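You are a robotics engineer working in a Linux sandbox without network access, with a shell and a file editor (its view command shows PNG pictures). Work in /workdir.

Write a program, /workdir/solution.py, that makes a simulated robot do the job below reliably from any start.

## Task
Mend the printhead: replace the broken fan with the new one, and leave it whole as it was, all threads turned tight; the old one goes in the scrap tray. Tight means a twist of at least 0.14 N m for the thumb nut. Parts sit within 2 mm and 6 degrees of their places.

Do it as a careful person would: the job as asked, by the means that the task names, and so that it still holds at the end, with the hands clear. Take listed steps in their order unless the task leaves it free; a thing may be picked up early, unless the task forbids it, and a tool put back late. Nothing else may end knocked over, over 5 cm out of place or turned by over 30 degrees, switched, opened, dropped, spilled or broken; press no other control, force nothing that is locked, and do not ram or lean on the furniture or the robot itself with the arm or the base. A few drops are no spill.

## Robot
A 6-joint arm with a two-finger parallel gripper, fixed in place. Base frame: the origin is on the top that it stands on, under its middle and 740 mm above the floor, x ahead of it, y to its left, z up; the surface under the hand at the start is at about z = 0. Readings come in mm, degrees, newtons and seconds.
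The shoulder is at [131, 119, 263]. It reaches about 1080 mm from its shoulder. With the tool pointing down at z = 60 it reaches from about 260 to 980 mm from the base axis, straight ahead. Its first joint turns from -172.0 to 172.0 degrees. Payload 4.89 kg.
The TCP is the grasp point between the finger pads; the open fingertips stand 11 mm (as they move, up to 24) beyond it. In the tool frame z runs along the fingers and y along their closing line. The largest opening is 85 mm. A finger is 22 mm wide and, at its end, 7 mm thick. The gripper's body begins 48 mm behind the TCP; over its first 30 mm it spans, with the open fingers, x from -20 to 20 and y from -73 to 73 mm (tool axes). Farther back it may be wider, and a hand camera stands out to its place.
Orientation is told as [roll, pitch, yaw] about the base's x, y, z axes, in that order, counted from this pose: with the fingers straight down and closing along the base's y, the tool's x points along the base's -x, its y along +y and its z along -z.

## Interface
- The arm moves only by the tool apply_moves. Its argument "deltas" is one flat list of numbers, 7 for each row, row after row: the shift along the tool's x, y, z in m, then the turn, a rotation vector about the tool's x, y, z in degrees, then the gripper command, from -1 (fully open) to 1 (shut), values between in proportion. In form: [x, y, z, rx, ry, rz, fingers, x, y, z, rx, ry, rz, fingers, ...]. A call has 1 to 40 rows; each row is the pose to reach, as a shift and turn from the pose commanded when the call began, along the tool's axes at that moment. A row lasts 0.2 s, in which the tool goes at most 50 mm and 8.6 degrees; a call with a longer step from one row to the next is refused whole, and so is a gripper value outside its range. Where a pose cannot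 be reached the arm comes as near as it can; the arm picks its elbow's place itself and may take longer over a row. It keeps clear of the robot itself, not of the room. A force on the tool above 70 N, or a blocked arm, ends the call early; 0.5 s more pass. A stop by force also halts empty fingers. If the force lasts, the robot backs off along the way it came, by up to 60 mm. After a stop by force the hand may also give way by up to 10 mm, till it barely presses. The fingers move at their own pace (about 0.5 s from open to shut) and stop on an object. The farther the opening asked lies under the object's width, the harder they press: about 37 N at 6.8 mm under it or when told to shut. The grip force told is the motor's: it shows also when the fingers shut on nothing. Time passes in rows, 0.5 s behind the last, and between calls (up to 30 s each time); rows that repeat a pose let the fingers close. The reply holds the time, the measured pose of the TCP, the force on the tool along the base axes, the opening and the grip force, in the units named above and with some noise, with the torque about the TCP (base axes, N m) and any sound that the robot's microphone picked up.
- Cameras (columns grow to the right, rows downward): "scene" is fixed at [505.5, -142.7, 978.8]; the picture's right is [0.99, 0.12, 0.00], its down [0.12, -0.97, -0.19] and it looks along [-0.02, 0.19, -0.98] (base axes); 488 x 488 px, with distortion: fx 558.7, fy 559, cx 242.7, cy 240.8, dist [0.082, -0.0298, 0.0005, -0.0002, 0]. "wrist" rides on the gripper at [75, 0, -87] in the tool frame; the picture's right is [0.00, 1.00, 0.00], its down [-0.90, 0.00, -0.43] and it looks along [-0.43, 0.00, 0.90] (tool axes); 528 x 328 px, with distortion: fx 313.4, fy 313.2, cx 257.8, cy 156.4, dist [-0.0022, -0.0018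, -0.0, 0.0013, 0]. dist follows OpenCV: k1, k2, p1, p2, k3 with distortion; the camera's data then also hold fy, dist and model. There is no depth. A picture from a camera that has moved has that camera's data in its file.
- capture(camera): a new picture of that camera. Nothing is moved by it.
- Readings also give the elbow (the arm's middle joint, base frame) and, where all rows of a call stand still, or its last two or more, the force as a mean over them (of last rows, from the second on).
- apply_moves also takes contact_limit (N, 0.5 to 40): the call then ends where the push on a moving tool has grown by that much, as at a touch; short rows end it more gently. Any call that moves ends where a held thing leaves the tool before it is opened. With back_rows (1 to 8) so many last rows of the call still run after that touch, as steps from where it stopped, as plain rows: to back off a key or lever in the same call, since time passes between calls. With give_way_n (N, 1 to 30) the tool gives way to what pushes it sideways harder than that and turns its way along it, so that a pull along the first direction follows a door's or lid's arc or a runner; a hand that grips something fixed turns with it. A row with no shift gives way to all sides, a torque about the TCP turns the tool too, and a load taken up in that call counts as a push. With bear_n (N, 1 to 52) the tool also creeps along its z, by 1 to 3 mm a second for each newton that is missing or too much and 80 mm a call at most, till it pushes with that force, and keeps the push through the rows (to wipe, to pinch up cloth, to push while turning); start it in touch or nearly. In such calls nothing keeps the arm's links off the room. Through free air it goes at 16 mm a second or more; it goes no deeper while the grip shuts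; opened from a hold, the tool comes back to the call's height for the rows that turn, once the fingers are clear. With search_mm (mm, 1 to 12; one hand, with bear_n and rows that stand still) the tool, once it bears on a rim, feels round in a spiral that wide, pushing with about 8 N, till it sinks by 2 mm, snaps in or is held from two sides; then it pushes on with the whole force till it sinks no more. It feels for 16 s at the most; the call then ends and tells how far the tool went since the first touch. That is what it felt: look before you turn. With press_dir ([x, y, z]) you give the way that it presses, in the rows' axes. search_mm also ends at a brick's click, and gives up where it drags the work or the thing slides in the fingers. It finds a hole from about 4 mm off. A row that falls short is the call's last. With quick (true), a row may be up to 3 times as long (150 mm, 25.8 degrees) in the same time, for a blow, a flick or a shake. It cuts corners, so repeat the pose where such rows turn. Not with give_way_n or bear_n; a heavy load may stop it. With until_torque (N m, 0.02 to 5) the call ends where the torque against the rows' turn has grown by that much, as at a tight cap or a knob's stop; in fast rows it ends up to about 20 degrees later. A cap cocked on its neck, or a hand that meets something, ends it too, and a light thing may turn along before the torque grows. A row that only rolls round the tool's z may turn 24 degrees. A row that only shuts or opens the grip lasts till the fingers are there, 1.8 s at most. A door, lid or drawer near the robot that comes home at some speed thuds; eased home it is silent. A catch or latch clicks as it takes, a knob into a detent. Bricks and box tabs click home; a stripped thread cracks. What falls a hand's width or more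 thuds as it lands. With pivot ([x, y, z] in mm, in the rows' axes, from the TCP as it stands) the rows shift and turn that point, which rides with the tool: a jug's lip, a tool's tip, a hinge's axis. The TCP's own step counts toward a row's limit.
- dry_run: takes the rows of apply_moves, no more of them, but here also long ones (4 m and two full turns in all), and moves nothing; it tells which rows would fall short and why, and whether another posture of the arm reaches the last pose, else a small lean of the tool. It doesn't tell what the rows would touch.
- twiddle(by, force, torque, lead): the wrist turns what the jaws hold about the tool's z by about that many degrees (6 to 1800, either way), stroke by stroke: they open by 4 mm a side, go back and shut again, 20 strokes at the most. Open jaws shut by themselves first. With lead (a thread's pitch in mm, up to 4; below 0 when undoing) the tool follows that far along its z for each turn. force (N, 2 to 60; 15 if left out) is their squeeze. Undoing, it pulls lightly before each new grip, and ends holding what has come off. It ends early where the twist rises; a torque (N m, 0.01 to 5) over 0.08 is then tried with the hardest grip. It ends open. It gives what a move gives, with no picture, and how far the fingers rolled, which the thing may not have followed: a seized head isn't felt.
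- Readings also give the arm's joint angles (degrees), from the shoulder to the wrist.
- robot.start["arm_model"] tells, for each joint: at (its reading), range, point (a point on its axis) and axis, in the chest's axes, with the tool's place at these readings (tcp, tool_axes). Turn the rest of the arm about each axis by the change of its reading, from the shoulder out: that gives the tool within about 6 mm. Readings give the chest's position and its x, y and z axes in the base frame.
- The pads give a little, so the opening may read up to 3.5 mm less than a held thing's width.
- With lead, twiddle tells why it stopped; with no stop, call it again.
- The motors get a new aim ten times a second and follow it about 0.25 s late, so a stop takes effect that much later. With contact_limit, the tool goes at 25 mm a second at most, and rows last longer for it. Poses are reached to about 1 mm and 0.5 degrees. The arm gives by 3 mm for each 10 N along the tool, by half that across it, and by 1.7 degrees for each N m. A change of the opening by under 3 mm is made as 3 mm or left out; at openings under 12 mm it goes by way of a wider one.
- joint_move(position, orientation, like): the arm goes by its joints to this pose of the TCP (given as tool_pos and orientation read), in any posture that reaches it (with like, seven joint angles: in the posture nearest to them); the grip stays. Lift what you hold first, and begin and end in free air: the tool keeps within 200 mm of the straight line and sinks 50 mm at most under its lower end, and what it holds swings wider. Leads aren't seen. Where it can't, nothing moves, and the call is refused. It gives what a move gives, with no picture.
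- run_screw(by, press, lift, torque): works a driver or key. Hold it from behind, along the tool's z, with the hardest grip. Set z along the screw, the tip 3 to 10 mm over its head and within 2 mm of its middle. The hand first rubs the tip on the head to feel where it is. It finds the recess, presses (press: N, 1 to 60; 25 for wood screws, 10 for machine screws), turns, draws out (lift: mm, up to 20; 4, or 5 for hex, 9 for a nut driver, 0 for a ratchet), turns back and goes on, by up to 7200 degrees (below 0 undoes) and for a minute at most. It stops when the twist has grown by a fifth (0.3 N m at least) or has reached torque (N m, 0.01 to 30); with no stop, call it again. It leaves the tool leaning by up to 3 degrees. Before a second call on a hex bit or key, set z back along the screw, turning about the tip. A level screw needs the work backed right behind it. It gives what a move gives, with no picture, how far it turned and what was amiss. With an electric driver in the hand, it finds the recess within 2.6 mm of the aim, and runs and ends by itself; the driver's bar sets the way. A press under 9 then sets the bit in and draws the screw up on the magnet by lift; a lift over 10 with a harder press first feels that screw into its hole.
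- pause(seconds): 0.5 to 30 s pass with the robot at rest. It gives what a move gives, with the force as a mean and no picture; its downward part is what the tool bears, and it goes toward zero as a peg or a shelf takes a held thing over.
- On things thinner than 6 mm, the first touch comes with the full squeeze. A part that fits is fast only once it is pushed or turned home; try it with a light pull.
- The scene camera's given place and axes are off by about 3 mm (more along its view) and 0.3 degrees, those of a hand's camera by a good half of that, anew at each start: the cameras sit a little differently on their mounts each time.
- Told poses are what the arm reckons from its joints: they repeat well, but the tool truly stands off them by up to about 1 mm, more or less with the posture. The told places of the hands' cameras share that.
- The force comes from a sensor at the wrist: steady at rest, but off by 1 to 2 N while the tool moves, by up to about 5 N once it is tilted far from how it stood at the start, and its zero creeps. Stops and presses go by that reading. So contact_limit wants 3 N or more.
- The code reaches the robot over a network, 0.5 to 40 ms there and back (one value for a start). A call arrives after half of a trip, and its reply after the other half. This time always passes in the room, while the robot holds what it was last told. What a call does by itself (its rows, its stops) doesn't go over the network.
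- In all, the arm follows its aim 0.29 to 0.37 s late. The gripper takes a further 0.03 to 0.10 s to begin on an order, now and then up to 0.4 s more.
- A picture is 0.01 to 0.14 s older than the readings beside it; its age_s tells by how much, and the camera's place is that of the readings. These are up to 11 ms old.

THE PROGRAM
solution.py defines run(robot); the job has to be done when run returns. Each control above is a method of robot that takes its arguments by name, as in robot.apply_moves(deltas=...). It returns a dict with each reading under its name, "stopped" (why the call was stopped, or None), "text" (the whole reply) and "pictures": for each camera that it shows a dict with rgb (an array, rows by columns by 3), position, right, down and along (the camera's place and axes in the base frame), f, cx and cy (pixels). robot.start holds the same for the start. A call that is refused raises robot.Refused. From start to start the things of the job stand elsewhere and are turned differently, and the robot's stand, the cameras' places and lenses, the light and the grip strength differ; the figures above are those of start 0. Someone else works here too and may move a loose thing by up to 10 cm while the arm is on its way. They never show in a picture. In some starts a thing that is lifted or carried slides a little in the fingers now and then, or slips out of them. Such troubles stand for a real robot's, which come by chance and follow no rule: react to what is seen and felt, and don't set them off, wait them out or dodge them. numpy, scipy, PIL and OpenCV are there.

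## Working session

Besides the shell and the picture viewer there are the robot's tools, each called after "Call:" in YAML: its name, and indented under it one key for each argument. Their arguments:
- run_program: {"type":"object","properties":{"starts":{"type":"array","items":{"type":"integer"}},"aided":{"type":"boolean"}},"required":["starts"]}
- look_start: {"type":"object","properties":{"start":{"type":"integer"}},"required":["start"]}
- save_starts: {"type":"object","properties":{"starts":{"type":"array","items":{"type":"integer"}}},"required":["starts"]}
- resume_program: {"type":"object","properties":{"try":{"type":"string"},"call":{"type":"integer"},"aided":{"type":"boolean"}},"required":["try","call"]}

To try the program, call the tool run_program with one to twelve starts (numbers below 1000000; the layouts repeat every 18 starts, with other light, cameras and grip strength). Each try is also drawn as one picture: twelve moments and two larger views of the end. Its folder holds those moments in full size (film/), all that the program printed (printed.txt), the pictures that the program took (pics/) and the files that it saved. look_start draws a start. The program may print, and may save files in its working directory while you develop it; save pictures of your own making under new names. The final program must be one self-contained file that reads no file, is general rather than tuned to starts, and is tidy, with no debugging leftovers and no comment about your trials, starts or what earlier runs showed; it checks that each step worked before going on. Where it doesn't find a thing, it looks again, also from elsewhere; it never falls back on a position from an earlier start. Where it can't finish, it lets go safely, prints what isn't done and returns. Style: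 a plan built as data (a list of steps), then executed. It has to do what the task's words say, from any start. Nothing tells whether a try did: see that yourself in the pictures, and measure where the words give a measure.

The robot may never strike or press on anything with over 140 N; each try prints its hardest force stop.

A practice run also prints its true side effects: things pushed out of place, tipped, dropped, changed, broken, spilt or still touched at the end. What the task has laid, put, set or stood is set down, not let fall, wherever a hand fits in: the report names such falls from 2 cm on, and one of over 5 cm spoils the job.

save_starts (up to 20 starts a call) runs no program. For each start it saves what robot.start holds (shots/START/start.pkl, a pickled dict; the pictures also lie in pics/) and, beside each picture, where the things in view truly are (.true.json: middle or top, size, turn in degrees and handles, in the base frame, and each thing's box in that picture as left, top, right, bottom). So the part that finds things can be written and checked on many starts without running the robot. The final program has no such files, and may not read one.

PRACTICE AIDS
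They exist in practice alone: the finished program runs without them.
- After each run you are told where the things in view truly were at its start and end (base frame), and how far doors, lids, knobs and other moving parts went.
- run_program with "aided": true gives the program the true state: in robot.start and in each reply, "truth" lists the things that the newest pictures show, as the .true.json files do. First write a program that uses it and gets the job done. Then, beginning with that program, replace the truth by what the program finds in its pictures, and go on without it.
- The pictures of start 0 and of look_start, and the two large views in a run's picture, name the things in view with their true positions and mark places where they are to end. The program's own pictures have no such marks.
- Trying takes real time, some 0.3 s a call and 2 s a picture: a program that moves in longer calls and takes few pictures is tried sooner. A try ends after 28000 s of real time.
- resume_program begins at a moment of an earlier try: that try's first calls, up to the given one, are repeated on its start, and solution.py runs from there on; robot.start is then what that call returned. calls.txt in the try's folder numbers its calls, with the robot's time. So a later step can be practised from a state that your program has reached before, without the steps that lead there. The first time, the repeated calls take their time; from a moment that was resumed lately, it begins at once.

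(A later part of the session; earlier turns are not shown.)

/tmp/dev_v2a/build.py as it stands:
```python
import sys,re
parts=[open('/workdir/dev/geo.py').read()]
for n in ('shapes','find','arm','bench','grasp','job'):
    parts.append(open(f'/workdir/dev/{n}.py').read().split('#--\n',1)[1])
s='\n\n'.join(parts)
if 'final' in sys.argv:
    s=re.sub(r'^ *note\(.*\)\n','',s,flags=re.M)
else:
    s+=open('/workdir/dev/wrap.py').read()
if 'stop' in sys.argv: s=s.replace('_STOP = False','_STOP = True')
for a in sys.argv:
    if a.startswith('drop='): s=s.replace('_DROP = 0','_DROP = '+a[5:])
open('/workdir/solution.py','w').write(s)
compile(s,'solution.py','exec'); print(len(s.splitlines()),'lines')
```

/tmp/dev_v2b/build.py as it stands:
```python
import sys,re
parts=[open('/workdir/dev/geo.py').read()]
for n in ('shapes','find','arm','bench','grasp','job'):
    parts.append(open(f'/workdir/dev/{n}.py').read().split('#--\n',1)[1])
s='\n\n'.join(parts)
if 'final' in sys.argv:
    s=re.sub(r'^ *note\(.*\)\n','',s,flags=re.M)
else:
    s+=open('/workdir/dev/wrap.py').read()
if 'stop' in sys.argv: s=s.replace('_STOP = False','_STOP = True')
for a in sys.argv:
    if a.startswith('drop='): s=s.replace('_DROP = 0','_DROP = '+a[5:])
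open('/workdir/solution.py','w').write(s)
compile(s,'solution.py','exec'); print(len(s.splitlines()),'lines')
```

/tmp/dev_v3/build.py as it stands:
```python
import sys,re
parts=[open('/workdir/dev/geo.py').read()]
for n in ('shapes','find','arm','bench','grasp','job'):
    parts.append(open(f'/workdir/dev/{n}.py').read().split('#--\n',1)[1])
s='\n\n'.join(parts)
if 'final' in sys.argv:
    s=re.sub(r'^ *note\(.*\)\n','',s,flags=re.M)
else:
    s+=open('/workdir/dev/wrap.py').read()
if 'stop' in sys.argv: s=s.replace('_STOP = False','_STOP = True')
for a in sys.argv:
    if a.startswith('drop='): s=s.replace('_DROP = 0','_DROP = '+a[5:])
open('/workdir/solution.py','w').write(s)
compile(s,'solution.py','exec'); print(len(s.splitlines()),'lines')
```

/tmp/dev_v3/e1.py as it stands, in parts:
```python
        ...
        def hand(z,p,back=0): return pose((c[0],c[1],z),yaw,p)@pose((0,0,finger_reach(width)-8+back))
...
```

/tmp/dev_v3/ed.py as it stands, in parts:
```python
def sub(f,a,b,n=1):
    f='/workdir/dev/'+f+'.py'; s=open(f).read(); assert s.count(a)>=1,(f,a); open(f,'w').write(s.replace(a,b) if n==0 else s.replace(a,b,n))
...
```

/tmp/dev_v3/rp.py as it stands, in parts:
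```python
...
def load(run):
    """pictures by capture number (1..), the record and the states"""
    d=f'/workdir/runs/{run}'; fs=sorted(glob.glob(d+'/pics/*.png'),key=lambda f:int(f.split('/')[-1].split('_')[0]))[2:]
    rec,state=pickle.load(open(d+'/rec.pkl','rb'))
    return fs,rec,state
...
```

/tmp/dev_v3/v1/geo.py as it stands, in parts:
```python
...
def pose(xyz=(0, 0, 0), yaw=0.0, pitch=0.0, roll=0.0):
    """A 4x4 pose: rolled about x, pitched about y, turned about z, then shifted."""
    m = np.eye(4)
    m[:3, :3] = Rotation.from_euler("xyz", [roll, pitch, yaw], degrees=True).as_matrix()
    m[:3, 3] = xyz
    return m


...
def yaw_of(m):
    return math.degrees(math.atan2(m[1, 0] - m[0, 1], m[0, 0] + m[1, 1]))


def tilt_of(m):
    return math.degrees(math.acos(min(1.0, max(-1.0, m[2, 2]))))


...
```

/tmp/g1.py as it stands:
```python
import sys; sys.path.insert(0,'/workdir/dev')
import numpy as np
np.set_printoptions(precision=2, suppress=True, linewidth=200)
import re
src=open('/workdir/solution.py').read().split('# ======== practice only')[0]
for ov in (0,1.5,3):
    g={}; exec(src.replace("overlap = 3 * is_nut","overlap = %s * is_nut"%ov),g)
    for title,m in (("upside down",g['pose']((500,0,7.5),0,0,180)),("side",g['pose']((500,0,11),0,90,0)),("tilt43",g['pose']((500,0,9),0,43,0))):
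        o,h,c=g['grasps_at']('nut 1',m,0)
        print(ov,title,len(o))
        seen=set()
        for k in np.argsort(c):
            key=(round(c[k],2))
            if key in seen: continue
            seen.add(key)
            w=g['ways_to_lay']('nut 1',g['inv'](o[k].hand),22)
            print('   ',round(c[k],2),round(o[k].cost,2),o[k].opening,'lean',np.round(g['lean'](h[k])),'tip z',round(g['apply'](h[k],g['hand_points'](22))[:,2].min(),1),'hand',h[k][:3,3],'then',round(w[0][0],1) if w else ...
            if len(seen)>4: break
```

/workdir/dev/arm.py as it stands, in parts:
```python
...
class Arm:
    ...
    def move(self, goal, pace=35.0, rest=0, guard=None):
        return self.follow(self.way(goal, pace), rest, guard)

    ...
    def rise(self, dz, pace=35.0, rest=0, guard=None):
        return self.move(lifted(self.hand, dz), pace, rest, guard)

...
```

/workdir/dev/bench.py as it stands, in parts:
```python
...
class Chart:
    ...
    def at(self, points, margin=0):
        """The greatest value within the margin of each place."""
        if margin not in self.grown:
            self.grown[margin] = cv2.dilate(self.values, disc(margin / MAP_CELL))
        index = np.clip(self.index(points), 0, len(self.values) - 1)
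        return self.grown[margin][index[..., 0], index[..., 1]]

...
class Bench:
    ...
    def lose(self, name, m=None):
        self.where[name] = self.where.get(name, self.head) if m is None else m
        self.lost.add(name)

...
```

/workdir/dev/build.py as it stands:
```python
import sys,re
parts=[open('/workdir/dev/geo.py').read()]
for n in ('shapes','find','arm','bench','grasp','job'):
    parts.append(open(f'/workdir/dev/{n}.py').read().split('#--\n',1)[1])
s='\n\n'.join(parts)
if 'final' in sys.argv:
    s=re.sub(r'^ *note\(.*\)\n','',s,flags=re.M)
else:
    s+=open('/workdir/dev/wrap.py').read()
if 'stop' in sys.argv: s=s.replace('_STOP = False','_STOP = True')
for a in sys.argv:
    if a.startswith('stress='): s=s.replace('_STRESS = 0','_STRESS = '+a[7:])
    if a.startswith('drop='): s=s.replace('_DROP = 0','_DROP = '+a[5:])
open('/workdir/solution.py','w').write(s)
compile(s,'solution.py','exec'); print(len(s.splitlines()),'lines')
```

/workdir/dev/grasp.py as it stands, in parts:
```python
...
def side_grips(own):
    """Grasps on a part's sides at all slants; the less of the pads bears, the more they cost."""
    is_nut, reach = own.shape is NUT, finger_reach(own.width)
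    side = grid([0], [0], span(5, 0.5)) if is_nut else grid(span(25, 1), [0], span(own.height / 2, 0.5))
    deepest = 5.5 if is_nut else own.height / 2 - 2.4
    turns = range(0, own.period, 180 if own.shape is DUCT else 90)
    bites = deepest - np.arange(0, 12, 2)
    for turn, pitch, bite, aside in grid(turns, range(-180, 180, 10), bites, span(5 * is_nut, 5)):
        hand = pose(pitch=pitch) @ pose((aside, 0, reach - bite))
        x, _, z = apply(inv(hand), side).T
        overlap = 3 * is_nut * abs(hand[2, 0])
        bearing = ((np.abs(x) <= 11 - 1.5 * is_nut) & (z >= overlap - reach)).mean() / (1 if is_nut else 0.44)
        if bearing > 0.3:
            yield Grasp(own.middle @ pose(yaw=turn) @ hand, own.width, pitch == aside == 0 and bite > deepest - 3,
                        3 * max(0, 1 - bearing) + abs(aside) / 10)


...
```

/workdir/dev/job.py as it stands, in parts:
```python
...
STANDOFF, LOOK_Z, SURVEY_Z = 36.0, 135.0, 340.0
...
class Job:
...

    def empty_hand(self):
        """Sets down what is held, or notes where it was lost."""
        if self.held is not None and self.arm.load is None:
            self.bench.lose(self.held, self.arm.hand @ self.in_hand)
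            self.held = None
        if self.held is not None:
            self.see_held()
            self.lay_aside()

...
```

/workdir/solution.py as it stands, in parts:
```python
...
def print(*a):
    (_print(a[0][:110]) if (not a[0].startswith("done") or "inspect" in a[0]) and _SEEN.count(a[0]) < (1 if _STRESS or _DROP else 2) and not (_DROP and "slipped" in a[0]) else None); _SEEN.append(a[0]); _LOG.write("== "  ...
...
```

View /workdir/runs/034_start84/film.png

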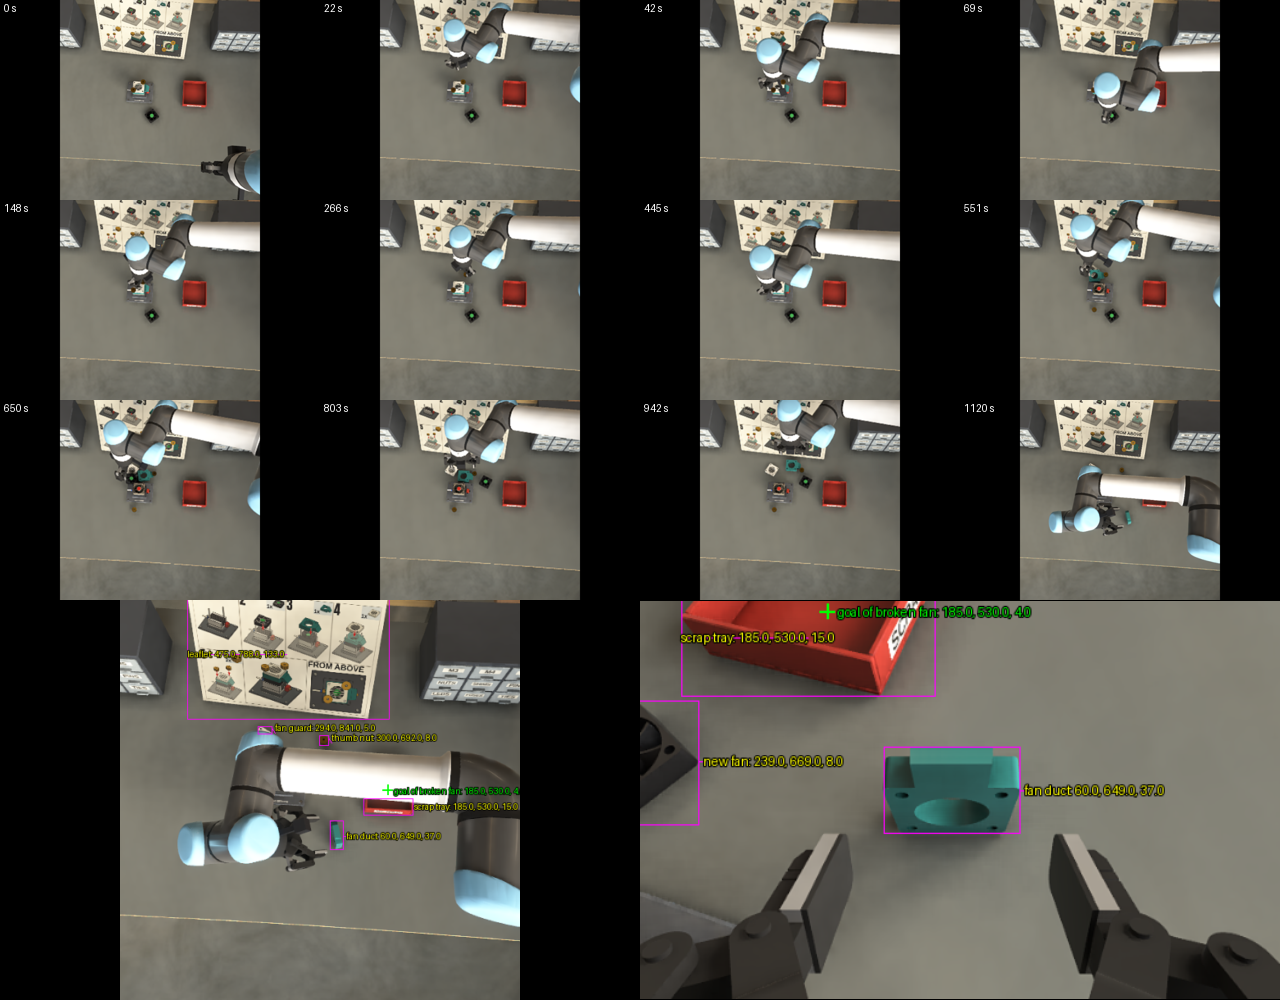

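```bash
cd /workdir; python3 - <<'EOF'
import pickle,numpy as np
np.set_printoptions(precision=1, suppress=True, linewidth=200)
src=open('/workdir/solution.py').read().split('# ======== practice only')[0]
g={}; exec(src,g)
rec,st=pickle.load(open('/workdir/runs/034_start84/rec.pkl','rb'))
r=rec[639][2]; roll,pitch,yaw=r['orientation']; hand=g['pose'](r['tool_pos'],yaw,pitch,roll)
print(r['joint angles'], r['elbow'])
for k in (641,642,643,644,661):
    rows=np.reshape(rec[k][1]['deltas'],(-1,7))
    print(k,len(rows),rec[k][2]['text'])
    for row in rows[:12]:
        m=hand@g['nudge'](np.r_[row[:3]*1000*g['TO_TOOL'],row[3:6]*g['TO_TOOL']])
        print('   ',m[:3,3],np.round(g['lean'](m)),round(g['yaw_of'](m)), g['apply'](m,[(0,0,242.)])[0])
EOF
```

```text
[85.5, 76.4, 0.0, 22.7, 50.8, 106.1, -13.7] [85.0, 412.0, 363.0]
641 24 would fall short: row 6, 7 (row 6: joint 3 at its end (1 is at the shoulder); short by 8.0 mm and 0.0 degrees; another posture of the arm reaches the last pose)
    [ 47.3 696.   96.3] [50. -0.] 107 [ -6.4 874.3 250.9]
    [ 47.3 696.  120.8] [50. -0.] 107 [ -6.4 874.3 275.4]
    [ 47.3 696.  145.2] [50. -0.] 107 [ -6.4 874.3 299.8]
    [ 47.3 696.  169.7] [50. -0.] 107 [ -6.4 874.3 324.3]
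    [ 47.3 696.  194.1] [50. -0.] 107 [ -6.4 874.3 348.7]
    [ 47.3 696.  218.6] [50. -0.] 107 [ -6.4 874.3 373.2]
    [ 47.3 696.  218.6] [50. -0.] 107 [ -6.4 874.3 373.2]
    [ 49.4 688.8 218.6] [43. -0.] 107 [  2.  846.2 396.2]
    [ 51.5 681.6 193.6] [35. -0.] 107 [ 11.2 815.4 391.1]
    [ 53.6 674.4 168.6] [28. -0.] 107 [ 21.  782.4 382.7]
    [ 55.7 667.3 143.6] [20. -0.] 107 [ 31.4 747.4 370.6]
    [ 57.8 660.1 135.3] [13. -0.] 107 [ 42.2 711.1 371.3]
642 26 would fall short: row 6, 7 (row 6: joint 3 at its end (1 is at the shoulder); short by 8.0 mm and 0.0 degrees; another posture of the arm reaches the last pose)
    [ 47.3 696.   96.3] [50. -0.] 107 [ -6.4 874.3 250.9]
    [ 47.3 696.  120.8] [50. -0.] 107 [ -6.4 874.3 275.4]
    [ 47.3 696.  145.2] [50. -0.] 107 [ -6.4 874.3 299.8]
    [ 47.3 696.  169.7] [50. -0.] 107 [ -6.4 874.3 324.3]
    [ 47.3 696.  194.1] [50. -0.] 107 [ -6.4 874.3 348.7]
    [ 47.3 696.  218.6] [50. -0.] 107 [ -6.4 874.3 373.2]
    [ 47.3 696.  218.6] [50. -0.] 107 [ -6.4 874.3 373.2]
    [ 70.4 696.  218.6] [50. -0.] 105 [ 22.6 876.  373.2]
    [ 93.5 695.3 193.6] [50. -0.] 103 [ 51.7 876.8 348.2]
    [ 91.7 688.2 168.6] [43. -0.] 103 [ 54.  848.2 346.2]
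    [ 90.  681.  143.6] [35. -0.] 103 [ 57.1 816.9 341.1]
    [ 88.2 673.9 135.3] [28. -0.] 104 [ 61.1 783.3 349.4]
643 24 would fall short: row 6, 7 (row 6: joint 3 at its end (1 is at the shoulder); short by 8.0 mm and 0.0 degrees; another posture of the arm reaches the last pose)
    [ 47.3 696.   96.3] [50. -0.] 107 [ -6.4 874.3 250.9]
    [ 47.3 696.  120.8] [50. -0.] 107 [ -6.4 874.3 275.4]
    [ 47.3 696.  145.2] [50. -0.] 107 [ -6.4 874.3 299.8]
    [ 47.3 696.  169.7] [50. -0.] 107 [ -6.4 874.3 324.3]
    [ 47.3 696.  194.1] [50. -0.] 107 [ -6.4 874.3 348.7]
    [ 47.3 696.  218.6] [50. -0.] 107 [ -6.4 874.3 373.2]
    [ 47.3 696.  218.6] [50. -0.] 107 [ -6.4 874.3 373.2]
    [ 49.4 688.8 218.6] [43. -0.] 107 [  2.  846.2 396.2]
    [ 51.5 681.6 193.6] [35. -0.] 107 [ 11.2 815.4 391.1]
    [ 53.6 674.4 168.6] [28. -0.] 107 [ 21.  782.4 382.7]
    [ 55.7 667.3 143.6] [20. -0.] 107 [ 31.4 747.4 370.6]
    [ 57.8 660.1 118.6] [13. -0.] 107 [ 42.2 711.1 354.6]
644 29 would fall short: row 6, 7 (row 6: joint 3 at its end (1 is at the shoulder); short by 8.0 mm and 0.0 degrees; another posture of the arm reaches the last pose)
    [ 47.3 696.   96.3] [50. -0.] 107 [ -6.4 874.3 250.9]
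    [ 47.3 696.  120.8] [50. -0.] 107 [ -6.4 874.3 275.4]
    [ 47.3 696.  145.2] [50. -0.] 107 [ -6.4 874.3 299.8]
    [ 47.3 696.  169.7] [50. -0.] 107 [ -6.4 874.3 324.3]
    [ 47.3 696.  194.1] [50. -0.] 107 [ -6.4 874.3 348.7]
    [ 47.3 696.  218.6] [50. -0.] 107 [ -6.4 874.3 373.2]
    [ 47.3 696.  218.6] [50. -0.] 107 [ -6.4 874.3 373.2]
    [ 62.1 706.3 218.6] [45. -0.] 104 [ 19.8 871.2 390.6]
    [ 77.  716.6 193.6] [39. -0.] 102 [ 45.2 865.9 381.3]
    [ 91.8 726.9 168.6] [34. -0.] 100 [ 69.4 858.7 370.3]
    [106.7 737.2 143.6] [28. -0.] 97 [ 92.3 849.7 357.4]
    [121.5 747.5 118.6] [22. -0.] 95 [113.6 839.2 342.4]
661 20 would fall short: row 4 (row 4: joint 3 at its end (1 is at the shoulder); short by 8.0 mm and 0.0 degrees; another posture of the arm reaches the last pose)
    [ 47.3 696.   96.3] [50. -0.] 107 [ -6.4 874.3 250.9]
    [ 47.3 696.  145.2] [50. -0.] 107 [ -6.4 874.3 299.8]
    [ 47.3 696.  194.1] [50. -0.] 107 [ -6.4 874.3 348.7]
    [ 47.3 696.  218.6] [50. -0.] 107 [ -6.4 874.3 373.2]
    [ 49.6 688.  193.6] [50. -0.] 91 [ 46.1 874.  348.3]
    [ 52.  679.9 143.6] [50. -0.] 75 [ 98.8 859.9 298.4]
    [ 54.3 671.9 135.3] [50. -0.] 60 [148.  832.4 290.3]
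    [ 56.7 663.9 135.3] [50. -0.] 44 [190.2 793.1 290.4]
    [ 59.  655.8 135.3] [50. -0.] 28 [222.3 744.1 290.5]
    [ 61.3 647.8 135.3] [50. -0.] 13 [242.3 688.6 290.6]
    [ 63.7 639.8 135.3] [50. -0.] -3 [248.9 630.2 290.8]
    [ 66.  631.8 135.3] [50. -0.] -19 [241.6 572.5 290.9]
```

```bash
cd /workdir; grep -h -o "stopped[^;]*" runs/03[1-4]*/trace.txt | sed 's/[0-9]\+/N/g' | sort | uniq -c | sort -rn | head; grep -n -B6 -A2 "above\|70 N\|too great\|over the limit" runs/03[1-4]*/trace.txt | cut -c1-260 | head -60
```

```text
    750 stopped in row N: the force on the tool changed by as much as was asked
     17 stopped in row N: the held thing left the tool
      1 stopped in row N: the force on the tool passed its limit at N N (the readi
      1 stopped in row N: the arm was blocked (hand on something outside)
runs/033_start68/trace.txt-270-328 apply [2] t634.6 [596.3, 186.4, 149.5] [0.1, 0.1, -114.2] F[-0.5, -0.3, 0.2] Tz-0.02 w36.8 f0.0 j7 119.7  
runs/033_start68/trace.txt-271-330 apply [21] t639.4 [589.3, 186.3, 104.6] [-1.3, -9.9, -10.9] F[0.0, -0.2, 0.5] Tz-0.02 w36.8 f0.0 j7 18.1  
runs/033_start68/trace.txt-272-331 apply [10, 6] t642.0 [590.6, 187.2, 68.8] [-1.8, -9.8, -10.8] F[-0.1, -0.5, 0.5] Tz0.0 w36.8 f0.0 j7 18.4  
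runs/033_start68/trace.txt-273-332 capture wrist pic 56
runs/033_start68/trace.txt-274-   # confirm nut 2 [592.55 184.61  10.78] yaw -103.1 tilt 91.4 merit 0.84 TRUE [([559.0, 79.0, 8.0], 27.0, 0), ([593.0, 185.0, 11.0], -101.0, 90)]
runs/033_start68/trace.txt-275-333 apply [9, 7] t644.6 [596.9, 184.1, 34.4] [-1.4, -8.7, -11.3] F[-0.1, -0.3, 0.7] Tz-0.01 w36.8 f0.0 j7 18.2  
runs/033_start68/trace.txt:276:334 apply [3] t645.4 [597.6, 183.7, 34.2] [-1.2, -8.7, -11.4] F[-0.5, -0.2, -0.1] Tz0.0 w23.7 f0.1 j7 18.1  stopped in row 1: the force on the tool passed its limit at 70 N (the readi
runs/033_start68/trace.txt-277-== stress 1 nut 2: the hand met something on its way
runs/033_start68/trace.txt-278-   # grasp nut 2 [ -0.   -23.32   3.46  76.58 -76.58  64.26] 22 14.81 16.16 TRUE [([559.0, 79.0, 8.0], 27.0, 0), ([592.0, 185.0, 11.0], -101.0, 90)]
```

```bash
cd /workdir/dev; cat ed.py; cat > p1.py <<'EOF'
from ed import *
sub('grasp','overlap = 3 * is_nut * abs(hand[2, 0])','overlap = 3 * (is_nut and abs(hand[2, 0]) > 0.85)')
sub('job','''    def empty_hand(self):
        """Sets down what is held, or notes where it was lost."""
        if self.held is not None and self.arm.load is None:
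            self.bench.lose(self.held, self.arm.hand @ self.in_hand)
            self.held = None
''','''    def straighten(self):
        """Lifts a leaning hand and brings it upright, which gives the arm its full reach back."""
        arm = self.arm
        if tilt_of(arm.hand) > 15:
            arm.rise(max(0.0, self.bench.level + LOOK_Z - arm.at[2]), pace=10, guard=10)
            arm.move(pose(arm.at, yaw_of(arm.hand)), guard=10)

    def empty_hand(self):
        """Sets down what is held, or notes where it was lost."""
        if self.held is not None and self.arm.load is None:
            self.bench.lose(self.held, self.arm.hand @ self.in_hand)
            self.held = None
        self.straighten()
''')
EOF
python3 p1.py; cd ..; python3 dev/build.py stress=8; python3 /tmp/g1.py 2>&1 | head -18; grep -n "def yaw_of" -A6 dev/geo.py
```

```text
def sub(f,a,b,n=1):
    f='/workdir/dev/'+f+'.py'; s=open(f).read(); assert s.count(a)>=1,(f,a); open(f,'w').write(s.replace(a,b) if n==0 else s.replace(a,b,n))
def between(f,a,b,new):
    f='/workdir/dev/'+f+'.py'; s=open(f).read(); i=s.index(a); j=s.index(b,i) if b else len(s); open(f,'w').write(s[:i]+new+s[j:])
1964 lines
0 upside down 5760
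    18.78 18.12 36.0 lean [-40.   0.] tip z 1.5 hand [511.7   -3.13  27.21] then 8.9
    19.46 16.88 36.0 lean [50. -0.] tip z 0.7 hand [500.   -15.78  24.77] then 7.7
    19.78 19.12 28.0 lean [-40.   0.] tip z 1.5 hand [510.49  -6.06  27.21] then 8.9
    20.46 17.88 28.0 lean [50. -0.] tip z 0.7 hand [500.   -15.78  24.77] then 7.7
    21.43 21.43 36.0 lean [ 0. -0.] tip z 1.5 hand [500.    0.   25.8] then 14.0
0 side 2184
    9.28 8.61 36.0 lean [-40.   0.] tip z 1.2 hand [515.87   0.    26.93] then 1.6
    9.36 8.69 36.0 lean [-40.   0.] tip z 2.8 hand [517.16   0.    28.47] then 0.8
    9.5 8.67 36.0 lean [50.  0.] tip z 1.6 hand [519.97   0.    25.66] then 0.7
    10.21 9.38 36.0 lean [50.  0.] tip z 2.9 hand [521.5    0.    26.94] then 0.7
    10.28 9.61 28.0 lean [-40.   0.] tip z 1.2 hand [515.87   0.    26.93] then 1.6
0 tilt43 4980
    2.48 0.43 36.0 lean [43.  0.] tip z 0.8 hand [515.89   0.    26.04] then 0.0
    3.48 1.43 28.0 lean [43.  0.] tip z 0.8 hand [515.89   0.    26.04] then 0.0
    7.72 7.33 36.0 lean [-23.   0.] tip z 1.5 hand [509.05   0.    28.13] then 0.3
    7.9 7.85 36.0 lean [-3.  0.] tip z 6.8 hand [502.79   0.    31.6 ] then 0.7
    8.0 7.79 36.0 lean [13.  0.] tip z 4.9 hand [506.38   0.    31.1 ] then 0.5
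70:def yaw_of(m):
71-    return math.degrees(math.atan2(m[1, 0] - m[0, 1], m[0, 0] + m[1, 1]))
72-
73-
74-def tilt_of(m):
75-    return math.degrees(math.acos(min(1.0, max(-1.0, m[2, 2]))))
76-
```

```bash
cd /workdir/dev; cat > p1.py <<'EOF'
from ed import *
sub('job','''            arm.rise(max(0.0, self.bench.level + LOOK_Z - arm.at[2]), pace=10, guard=10)
            arm.move(pose(arm.at, yaw_of(arm.hand)), guard=10)
''','''            upright = pose((*arm.at[:2], max(arm.at[2], self.bench.level + LOOK_Z)), yaw_of(arm.hand))
            arm.move(upright, pace=10, guard=10)
''')
EOF
python3 p1.py; cd ..; python3 dev/build.py stress=8
```

```text
1964 lines
```

Call:
run_program:
  starts: [81,83,84,86,87,88]
  aided: true

```text
start 81: the program ran to its end; ended at 1600 s after 1017 calls; force stops 0; side effects: head nut0 on the floor; picture: runs/035_start81/film.png
truly, at the start (base frame, mm): new fan middle [547.0, -369.0, 8.0], turned -9.0 degrees; fan duct middle [424.0, -311.0, 68.0], turned -45.0 degrees; fan guard middle [417.0, -304.0, 79.0], turned -45.0 degrees; thumb nut middle [445.0, -304.0, 91.0], turned -45.0 degrees; thumb nut middle [389.0, -304.0, 91.0], turned -45.0 degrees; broken fan middle [417.0, -304.0, 54.0], turned -45.0 degrees; scrap tray top [605.0, -484.0, 4.0], turned -45.0 degrees; scrap tray middle [605.0, -484.0, 15.0], turned -45.0 degrees; leaflet middle [586.0, -76.0, 133.0], turned -40.0 degrees
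truly, at the end (base frame, mm): new fan middle [650.0, -570.0, 8.0], turned -46.0 degrees; fan duct middle [334.0, -401.0, 7.0], turned -45.0 degrees; fan guard middle [478.0, -205.0, 5.0], turned -45.0 degrees; thumb nut middle [327.0, -256.0, 8.0], turned -45.0 degrees; broken fan middle [417.0, -304.0, 54.0], turned -45.0 degrees; scrap tray top [604.0, -484.0, 4.0], turned -45.0 degrees; scrap tray middle [604.0, -484.0, 15.0], turned -45.0 degrees
stress 1 nut 1: the fingers did not get hold of the nut 1
stress 1 nut 1: the nut 1 is not where it was
stress 1 nut 1: the nut 1 is nowhere to be seen
STRESS FAILED 1 nut 1

start 83: the program ran to its end; ended at 2177 s after 1682 calls; force stops 0; side effects: none; picture: runs/035_start83/film.png
truly, at the start (base frame, mm): new fan middle [312.0, -306.0, 8.0], turned 84.0 degrees; fan duct middle [424.0, -240.0, 68.0], turned -45.0 degrees; fan guard middle [417.0, -233.0, 79.0], turned -45.0 degrees; thumb nut middle [445.0, -233.0, 91.0], turned -45.0 degrees; thumb nut middle [389.0, -233.0, 91.0], turned -45.0 degrees; broken fan middle [417.0, -233.0, 54.0], turned -45.0 degrees; scrap tray top [557.0, -392.0, 4.0], turned -99.0 degrees; scrap tray middle [557.0, -392.0, 15.0], turned -99.0 degrees; leaflet middle [624.0, 21.0, 133.0], turned -52.0 degrees
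truly, at the end (base frame, mm): new fan middle [587.0, -253.0, 8.0], turned 174.0 degrees; fan duct middle [414.0, -390.0, 7.0], turned -45.0 degrees; fan guard middle [530.0, -365.0, 9.0], turned -98.0 degrees; scrap tray top [550.0, -389.0, 4.0], turned -98.0 degrees; scrap tray middle [550.0, -389.0, 15.0], turned -98.0 degrees; leaflet middle [624.0, 21.0, 133.0], turned -52.0 degrees
stress 1 nut 2: the part slipped out of the fingers
stress 2 guard: the fingers did not get hold of the guard
STRESS FAILED 2 guard

start 84: the program ran to its end; ended at 1814 s after 1314 calls; force stops 0; side effects: none; picture: runs/035_start84/film.png
truly, at the start (base frame, mm): new fan middle [67.0, 725.0, 8.0], turned -50.0 degrees; fan duct middle [180.0, 780.0, 68.0], turned -90.0 degrees; fan guard middle [180.0, 790.0, 79.0], turned -90.0 degrees; thumb nut middle [200.0, 770.0, 91.0], turned -90.0 degrees; thumb nut middle [160.0, 810.0, 91.0], turned -90.0 degrees; broken fan middle [180.0, 790.0, 54.0], turned -90.0 degrees; scrap tray top [185.0, 530.0, 4.0], turned -90.0 degrees
truly, at the end (base frame, mm): new fan middle [69.0, 660.0, 8.0], turned -174.0 degrees; fan duct middle [161.0, 662.0, 7.0], turned 158.0 degrees; fan guard middle [296.0, 840.0, 5.0], turned -116.0 degrees; thumb nut middle [139.0, 807.0, 19.0], turned 136.0 degrees; thumb nut middle [91.0, 809.0, 8.0], turned -28.0 degrees; broken fan middle [180.0, 790.0, 54.0], turned -90.0 degrees; scrap tray top [185.0, 530.0, 4.0], turned -90.0 degrees; scrap tray middle [185.0, 530.0, 15.0], turned -90.0 degrees; leaflet middle [475.0, 788.0, 133.0], turned -93.0 degrees; thing middle [505.0, 330.0, 83.0], turned 90.0 degrees
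stress 0 duct: the duct had to be pushed clear
stress 2 new fan: the new fan is not where it was
stress 4 nut 1: the nut 1 is nowhere to be seen
STRESS FAILED 4 nut 1

start 86: the program ran to its end; ended at 1166 s after 2256 calls; force stops 0; side effects: none; picture: runs/035_start86/film.png
truly, at the start (base frame, mm): new fan middle [530.0, -29.0, 8.0], turned -150.0 degrees; fan duct middle [470.0, 80.0, 68.0], turned 0.0 degrees; fan guard middle [460.0, 80.0, 79.0], turned 0.0 degrees; thumb nut middle [480.0, 100.0, 91.0], turned 0.0 degrees; thumb nut middle [440.0, 60.0, 91.0], turned 0.0 degrees; broken fan middle [460.0, 80.0, 54.0], turned 0.0 degrees; scrap tray top [720.0, 85.0, 4.0], turned 0.0 degrees
truly, at the end (base frame, mm): new fan middle [558.0, -19.0, 8.0], turned -91.0 degrees; fan duct middle [388.0, -76.0, 7.0], turned -30.0 degrees; fan guard middle [561.0, 180.0, 5.0], turned 0.0 degrees; thumb nut middle [630.0, -40.0, 8.0], turned 137.0 degrees; thumb nut middle [116.0, 42.0, 11.0], turned -153.0 degrees; broken fan middle [460.0, 80.0, 54.0], turned 0.0 degrees; scrap tray top [720.0, 85.0, 4.0], turned 0.0 degrees; leaflet middle [453.0, 341.0, 133.0], turned 22.0 degrees; thing middle [20.0, 374.0, 83.0], turned 180.0 degrees
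stress 0 nut 1: the part slipped out of the fingers
stress 1 nut 1: the part slipped out of the fingers
stress 2 new fan: the part slipped out of the fingers
stress 3 nut 2: the fingers did not get hold of the nut 2
stress 3 nut 2: the arm does not reach there
STRESS FAILED 3 nut 2

start 87: the program ran to its end; ended at 2088 s after 1218 calls; force stops 0; side effects: none; picture: runs/035_start87/film.png
truly, at the start (base frame, mm): new fan middle [232.0, 647.0, 8.0], turned 93.0 degrees; fan duct middle [180.0, 780.0, 68.0], turned -90.0 degrees; fan guard middle [180.0, 790.0, 79.0], turned -90.0 degrees; thumb nut middle [200.0, 770.0, 91.0], turned -90.0 degrees; thumb nut middle [160.0, 810.0, 91.0], turned -90.0 degrees; broken fan middle [180.0, 790.0, 54.0], turned -90.0 degrees; scrap tray top [185.0, 530.0, 4.0], turned -90.0 degrees; scrap tray middle [185.0, 530.0, 15.0], turned -90.0 degrees; stepper driver middle [195.0, 176.0, 18.0], turned -90.0 degrees; stepper driver middle [145.0, 176.0, 18.0], turned -90.0 degrees; plug-in relay middle [195.0, 132.0, 18.0], turned -90.0 degrees; thing middle [505.0, 330.0, 83.0], turned 90.0 degrees; blade fuse middle [145.0, 132.0, 16.0], turned -90.0 degrees; parts holder middle [170.0, 110.0, 7.0], turned -90.0 degrees; narrow terminal block middle [195.0, 88.0, 16.0], turned -90.0 degrees; extruder driver middle [145.0, 88.0, 18.0], turned -90.0 degrees
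truly, at the end (base frame, mm): new fan middle [180.0, 790.0, 53.0], turned 90.0 degrees; fan duct middle [180.0, 780.0, 68.0], turned -90.0 degrees; fan guard middle [180.0, 790.0, 79.0], turned -90.0 degrees; thumb nut middle [200.0, 770.0, 91.0], turned -13.0 degrees; thumb nut middle [160.0, 810.0, 91.0], turned 33.0 degrees; broken fan middle [185.0, 531.0, 12.0], turned -90.0 degrees; scrap tray top [185.0, 530.0, 4.0], turned -90.0 degrees; scrap tray middle [185.0, 530.0, 15.0], turned -90.0 degrees; leaflet middle [523.0, 745.0, 133.0], turned -89.0 degrees
stress 1 drop duct: the duct had to be pushed clear
stress 1 drop duct: the fingers did not get hold of the duct
stress 2 nut 1: the fingers did not get hold of the nut 1
stress 3 drop duct: the duct is not where it was
done: inspect the printhead

start 88: the program ran to its end; ended at 2882 s after 2148 calls; force stops 0; side effects: head nut1 on the floor; picture: runs/035_start88/film.png
truly, at the start (base frame, mm): new fan middle [443.0, 214.0, 8.0], turned 61.0 degrees; fan duct middle [520.0, 80.0, 68.0], turned 0.0 degrees; fan guard middle [510.0, 80.0, 79.0], turned 0.0 degrees; thumb nut middle [530.0, 100.0, 91.0], turned 0.0 degrees; thumb nut middle [490.0, 60.0, 91.0], turned 0.0 degrees; broken fan middle [510.0, 80.0, 54.0], turned 0.0 degrees; scrap tray top [770.0, 85.0, 4.0], turned 0.0 degrees; thing middle [70.0, 374.0, 83.0], turned 180.0 degrees; leaflet middle [603.0, 388.0, 133.0], turned 0.0 degrees
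truly, at the end (base frame, mm): new fan middle [519.0, -111.0, 8.0], turned -175.0 degrees; fan duct middle [639.0, -50.0, 7.0], turned 98.0 degrees; fan guard middle [380.0, 90.0, 5.0], turned 0.0 degrees; thumb nut middle [453.0, 178.0, 8.0], turned -2.0 degrees; thumb nut middle [287.0, -484.0, -732.0], turned 140.0 degrees; broken fan middle [510.0, 79.0, 54.0], turned 0.0 degrees; scrap tray top [769.0, 88.0, 4.0], turned -1.0 degrees; scrap tray middle [769.0, 88.0, 15.0], turned -1.0 degrees
stress 0 drop duct: the part slipped out of the fingers
stress 0 duct: the fingers did not get hold of the duct
stress 1 nut 1: the nut 1 had to be pushed clear
stress 6 new fan: the new fan is not where it was
stress 7 drop nut 2: the part slipped out of the fingers
stress 7 nut 2: the fingers did not get hold of the nut 2
stress 7 nut 2: the nut 2 is nowhere to be seen
STRESS FAILED 7 nut 2
```

```bash
cd /workdir; for s in 81 88 86; do echo "=== $s"; tac runs/035_start$s/trace.txt | awk '{print} /TOSSED/{exit}' | tac | grep -v "capture\|dry" | cut -c1-250 | grep -B9 -A6 -m2 "did not get hold" | head -44; done
```

```text
=== 81
   # confirm nut 1 [ 666.42 -211.64   74.95] yaw -47.8 tilt 77.8 merit 0.46 TRUE [([327.0, -256.0, 8.0], -45.0, 0)]
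   # grasp nut 1 [ -8.56   8.56  24.71 -15.69 -37.89 -43.12] 22 10.88 77.27 TRUE [([327.0, -256.0, 8.0], -45.0, 0)]
331 apply [11] t681.2 [622.6, -234.2, 176.4] [40.7, 28.0, -97.7] F[0.9, 0.3, 0.7] Tz-0.01 w28.0 f0.1 j7 62.7  
332 apply [15, 6] t684.9 [622.1, -233.6, 113.9] [40.4, 28.4, -97.8] F[1.2, 0.7, 1.1] Tz-0.01 w28.0 f0.0 j7 62.7  
   # confirm nut 1 [ 664.2  -213.29   76.29] yaw -49.7 tilt 69.1 merit 0.35 TRUE [([327.0, -256.0, 8.0], -45.0, 0)]
334 apply [9, 7] t687.5 [647.2, -225.2, 95.0] [32.3, 22.0, -101.1] F[0.3, 0.1, 1.7] Tz0.0 w28.0 f0.1 j7 66.5  
335 apply [3] t688.9 [647.2, -225.2, 94.9] [32.3, 22.0, -101.1] F[0.7, 0.1, 1.1] Tz0.0 w0.0 f30.8 j7 66.5  
336 apply [2] t690.1 [647.2, -225.2, 94.9] [32.3, 22.0, -101.1] F[0.8, 0.4, 1.1] Tz-0.01 w28.0 f0.1 j7 66.5  
337 apply [4] t691.5 [622.5, -233.8, 113.6] [40.1, 28.5, -97.9] F[0.9, 0.6, 0.5] Tz-0.05 w28.0 f0.0 j7 62.7  
== stress 1 nut 1: the fingers did not get hold of the nut 1
338 apply [6, 10] t693.4 [621.7, -233.7, 135.3] [0.2, -0.3, -108.3] F[0.1, 0.1, -0.3] Tz-0.02 w28.0 f0.0 j7 73.1  
339 apply [2] t694.8 [622.3, -233.5, 135.1] [0.1, -0.3, -108.3] F[-0.1, 0.0, 0.0] Tz0.0 w85.2 f0.1 j7 73.1  
342 apply [15] t698.5 [663.7, -214.1, 283.8] [0.0, -0.1, -151.9] F[-0.4, 0.0, 0.2] Tz0.01 w85.2 f0.0 j7 120.3  
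346 apply [21] t703.5 [664.5, -213.8, 302.5] [0.3, 0.1, -31.5] F[0.1, 0.0, 0.1] Tz0.0 w85.2 f0.0 j7 -0.1  
350 apply [21] t708.5 [664.2, -213.3, 302.9] [0.1, -0.1, 88.5] F[-0.2, 0.1, 0.0] Tz0.0 w85.2 f0.1 j7 -120.0  
354 apply [8] t711.0 [619.8, -203.2, 256.6] [-0.2, 0.4, 87.3] F[0.1, 0.5, 0.7] Tz0.02 w85.2 f0.1 j7 -120.2  
--
   # grasp nut 1 [  -6.53   -6.53   26.05   11.77    4.88 -134.58] 22 10.38 73.75 TRUE [([327.0, -256.0, 8.0], -45.0, 0)]
378 apply [9] t751.5 [626.4, -253.6, 179.0] [-55.9, 35.4, 164.5] F[0.1, 1.5, 0.4] Tz-0.09 w28.0 f0.0 j7 100.7  
379 apply [18, 6] t755.8 [626.8, -253.9, 102.0] [-56.4, 35.1, 164.7] F[0.0, 1.2, 0.8] Tz-0.06 w28.0 f0.1 j7 100.0  
   # confirm nut 1 [ 663.23 -208.44   75.2 ] yaw -29.2 tilt 55.4 merit 0.74 TRUE [([327.0, -256.0, 8.0], -45.0, 0)]
381 apply [10, 7] t758.6 [649.5, -230.3, 87.4] [-55.6, 30.7, 174.9] F[-1.6, 0.4, 3.0] Tz-0.13 w27.6 f0.1 j7 97.4  
382 apply [2] t759.6 [650.1, -229.4, 85.9] [-55.9, 30.6, 174.6] F[-1.3, -0.6, 3.7] Tz-0.14 w28.0 f0.0 j7 97.3  
383 apply [3] t761.0 [649.4, -229.0, 84.9] [-55.9, 30.6, 174.6] F[-0.7, 1.2, 1.1] Tz-0.13 w0.0 f33.3 j7 97.3  
384 apply [2] t762.2 [649.4, -229.1, 85.0] [-55.9, 30.7, 174.6] F[-0.3, 0.8, 1.2] Tz-0.08 w28.0 f0.0 j7 97.3  
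385 apply [4] t763.7 [626.7, -253.6, 102.7] [-56.4, 34.9, 164.5] F[0.7, 1.9, 0.8] Tz-0.07 w28.0 f0.0 j7 100.6  
== stress 1 nut 1: the fingers did not get hold of the nut 1
386 apply [8, 10] t765.9 [626.9, -254.5, 134.8] [0.0, 0.0, -176.5] F[-0.1, -0.3, 0.4] Tz-0.01 w28.0 f0.0 j7 139.9  
387 apply [2] t767.4 [626.9, -254.4, 134.5] [0.0, 0.0, -176.2] F[0.0, -0.1, 0.5] Tz0.0 w85.2 f0.1 j7 139.6  
390 apply [12] t770.5 [663.9, -207.5, 294.4] [-0.1, -0.1, -151.5] F[-0.5, -0.1, 0.3] Tz0.02 w85.2 f0.2 j7 120.4  
394 apply [21] t775.5 [663.0, -208.5, 302.9] [-0.2, 0.0, -30.7] F[0.0, -0.3, -0.1] Tz0.0 w85.2 f0.0 j7 -0.4  
398 apply [20] t780.3 [663.1, -208.6, 302.8] [-0.1, -0.1, 88.7] F[-0.2, -0.3, 0.3] Tz0.01 w85.2 f0.1 j7 -120.0  
402 apply [8] t782.7 [623.9, -200.4, 268.1] [0.0, -0.1, 87.6] F[-0.1, -0.1, 0.9] Tz0.03 w85.2 f0.0 j7 -120.1  
=== 88
   # grasp nut 2 [  8.92  -2.39  26.05   1.31   9.94 -14.96] 22 10.38 298.37 TRUE [([453.0, 178.0, 8.0], -2.0, 0), ([287.0, -484.0, -732.0], 140.0, 180)]
1666 apply [15] t2323.2 [737.0, 286.1, 324.2] [56.4, 30.1, -40.0] F[2.5, 0.2, -0.3] Tz0.33 w28.1 f0.1 j7 67.6  
1667 apply [40, 6] t2331.9 [737.0, 285.2, 125.7] [55.9, 30.4, -40.2] F[2.0, 0.3, -0.1] Tz0.27 w28.1 f0.1 j7 67.3  
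1668 apply [7, 6] t2334.0 [737.3, 285.3, 99.7] [55.8, 30.4, -39.7] F[2.1, 0.4, 0.1] Tz0.28 w28.1 f0.0 j7 66.4  
   # confirm nut 2 [754.87 338.96  72.94] yaw -47.0 tilt 58.5 merit 0.41 TRUE [([453.0, 178.0, 8.0], -2.0, 0), ([287.0, -484.0, -732.0], 140.0, 180)]
1670 apply [9, 7] t2336.7 [748.0, 313.8, 83.0] [59.0, 30.2, -40.0] F[2.9, -0.7, 0.8] Tz0.3 w28.1 f0.0 j7 75.4  
1671 apply [3] t2338.2 [747.8, 313.7, 82.8] [59.5, 29.9, -39.8] F[2.2, 0.1, -0.2] Tz0.3 w0.0 f28.3 j7 75.6  
1672 apply [2] t2339.4 [747.8, 313.7, 82.8] [59.5, 30.0, -39.8] F[2.4, 0.2, 0.0] Tz0.3 w28.1 f0.1 j7 75.6  
1673 apply [4] t2340.9 [737.0, 285.4, 99.6] [55.8, 30.4, -39.7] F[2.5, 0.7, -0.2] Tz0.3 w28.1 f0.2 j7 66.4  
== stress 7 nut 2: the fingers did not get hold of the nut 2
1674 apply [8, 10] t2343.2 [737.4, 285.8, 135.2] [0.0, 0.0, -55.9] F[-0.4, 0.5, -0.7] Tz0.01 w28.1 f0.2 j7 68.2  
1675 apply [2] t2344.7 [737.3, 285.7, 135.3] [0.0, 0.0, -55.9] F[-0.4, 0.5, -0.6] Tz0.0 w85.1 f0.0 j7 68.3  
1678 apply [18] t2349.1 [755.8, 338.7, 303.6] [0.0, -0.2, -104.1] F[-0.5, 0.3, -0.7] Tz0.01 w85.1 f0.1 j7 120.1  
1682 apply [21] t2354.2 [754.5, 339.0, 302.9] [0.0, -0.2, 15.8] F[-0.2, 0.4, -0.4] Tz0.01 w85.1 f0.1 j7 0.3  
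1686 apply [21] t2359.2 [754.8, 339.1, 303.4] [0.0, -0.2, 136.1] F[-0.5, 0.6, -0.6] Tz0.01 w85.1 f0.1 j7 -120.1  
1690 apply [7] t2361.6 [714.5, 325.2, 303.6] [0.0, -0.2, 136.1] F[-0.2, 0.9, -0.9] Tz0.02 w85.1 f0.1 j7 -120.3  
--
   # grasp nut 2 [  8.92  -2.39  26.05   1.31   9.94 -14.96] 22 10.38 347.95 TRUE [([453.0, 178.0, 8.0], -2.0, 0), ([287.0, -484.0, -732.0], 140.0, 180)]
1715 apply [15] t2410.6 [743.9, 297.0, 325.0] [55.7, 30.7, -36.5] F[2.6, 0.5, -0.1] Tz0.35 w28.1 f0.0 j7 62.3  
1716 apply [40, 6] t2419.3 [743.1, 296.8, 126.2] [55.1, 30.5, -36.7] F[2.0, 0.3, 0.4] Tz0.27 w28.1 f0.0 j7 62.1  
1717 apply [7, 6] t2421.4 [742.3, 297.1, 100.9] [55.7, 30.7, -36.5] F[2.2, 0.4, 0.3] Tz0.3 w28.1 f0.0 j7 62.3  
   # confirm nut 2 [762.87 356.33  67.15] yaw -52.8 tilt 55.1 merit 0.42 TRUE [([453.0, 178.0, 8.0], -2.0, 0), ([287.0, -484.0, -732.0], 140.0, 180)]
1719 apply [11, 7] t2424.4 [753.7, 332.5, 78.9] [55.9, 28.6, -47.6] F[1.8, -0.8, 0.4] Tz0.29 w28.1 f0.0 j7 84.2  
1720 apply [3] t2425.9 [753.7, 332.5, 78.9] [55.9, 28.6, -47.6] F[2.3, 0.5, -0.9] Tz0.27 w0.0 f26.7 j7 84.2  
1721 apply [2] t2427.2 [753.7, 332.5, 78.9] [55.9, 28.6, -47.6] F[2.3, 0.5, -0.7] Tz0.27 w28.1 f0.0 j7 84.2  
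1722 apply [5] t2428.9 [742.4, 297.3, 101.1] [55.7, 30.6, -36.7] F[2.3, 0.7, -0.5] Tz0.3 w28.1 f0.0 j7 62.7  
== stress 7 nut 2: the fingers did not get hold of the nut 2
1723 apply [8, 10] t2431.2 [743.0, 297.5, 135.2] [-0.1, 0.0, -53.1] F[-0.7, 0.1, -1.2] Tz0.02 w28.1 f0.0 j7 66.2  
1724 apply [2] t2432.6 [742.9, 297.5, 135.0] [-0.1, 0.0, -53.1] F[-0.9, 0.2, -1.1] Tz0.02 w85.1 f0.0 j7 66.2  
1727 apply [18] t2437.0 [762.9, 356.8, 303.2] [-0.1, -0.3, -102.8] F[-0.1, 0.5, -1.2] Tz0.02 w85.1 f0.1 j7 120.0  
1731 apply [21] t2442.1 [762.8, 356.3, 303.6] [0.1, 0.0, 17.1] F[-0.8, 0.7, -0.6] Tz0.01 w85.1 f0.0 j7 0.0  
1735 apply [21] t2447.2 [762.7, 356.1, 302.8] [-0.2, 0.1, 137.1] F[-0.8, 0.7, -0.6] Tz0.01 w85.1 f0.1 j7 -120.0  
1739 apply [7] t2449.6 [763.0, 356.2, 340.6] [-0.2, -0.1, 152.0] F[-0.6, 0.5, -1.1] Tz-0.01 w85.1 f0.1 j7 -134.9  
=== 86
   # confirm nut 2 [613.26 337.45  72.46] yaw 14.3 tilt 49.1 merit 0.51 TRUE [([630.0, -40.0, 8.0], 137.0, 0), ([116.0, 42.0, 11.0], -153.0, 90)]
   # grasp nut 2 [-19.1   -5.12  18.28   5.24 -39.77  14.38] 22 11.04 183.88 TRUE [([630.0, -40.0, 8.0], 137.0, 0), ([116.0, 42.0, 11.0], -153.0, 90)]
662 apply [17] t1046.5 [603.8, 290.1, 260.8] [48.2, -15.0, 5.6] F[-0.4, -0.1, -0.5] Tz0.01 w28.3 f0.1 j7 -13.1  
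663 apply [32, 6] t1053.5 [603.4, 289.3, 111.7] [48.5, -14.6, 5.6] F[-0.7, -0.1, 0.4] Tz-0.02 w28.3 f0.0 j7 -13.3  
   # confirm nut 2 [622.44 336.44  67.82] yaw 11.6 tilt 47.3 merit 0.41 TRUE [([630.0, -40.0, 8.0], 137.0, 0), ([116.0, 42.0, 11.0], -153.0, 90)]
665 apply [11, 7] t1056.6 [616.1, 316.3, 85.0] [46.2, -14.5, 3.9] F[-0.4, -1.3, 1.2] Tz0.06 w28.3 f0.8 j7 -4.7  
666 apply [3] t1058.0 [616.0, 316.3, 85.0] [45.9, -14.9, 4.0] F[-1.0, -0.2, 0.0] Tz-0.05 w0.0 f30.9 j7 -4.7  
667 apply [2] t1059.4 [616.0, 316.3, 85.0] [45.9, -14.9, 4.0] F[-0.7, -0.3, 0.1] Tz-0.02 w27.9 f0.0 j7 -4.7  
668 apply [5] t1061.0 [603.2, 289.4, 111.2] [48.8, -14.5, 5.3] F[-0.5, 0.4, -0.1] Tz-0.02 w27.9 f0.1 j7 -13.0  
== stress 3 nut 2: the fingers did not get hold of the nut 2
669 apply [7, 10] t1063.1 [603.3, 289.2, 135.0] [-0.3, 0.2, 11.8] F[-0.1, 0.2, -0.9] Tz-0.01 w27.9 f0.0 j7 3.7  
670 apply [2] t1064.5 [603.4, 289.2, 135.3] [-0.3, 0.2, 11.8] F[-0.2, 0.4, -0.8] Tz0.0 w85.1 f0.0 j7 3.8  
673 apply [26] t1070.4 [622.1, 336.2, 302.7] [-0.1, 0.0, -100.4] F[-0.4, 0.4, -0.2] Tz0.0 w85.1 f0.0 j7 119.5  
677 apply [20] t1075.2 [622.4, 336.7, 302.4] [0.1, 0.0, 18.7] F[-0.6, 0.3, -0.2] Tz-0.01 w85.1 f0.1 j7 0.4  
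681 apply [21] t1080.1 [622.4, 336.6, 303.1] [-0.1, 0.0, 139.0] F[-0.6, 0.4, 0.1] Tz0.0 w85.1 f0.0 j7 -119.9  
685 apply [7] t1082.3 [622.7, 336.8, 339.5] [-0.1, 0.0, 154.3] F[-0.6, 0.3, -0.5] Tz-0.01 w85.1 f0.0 j7 -135.2  
```

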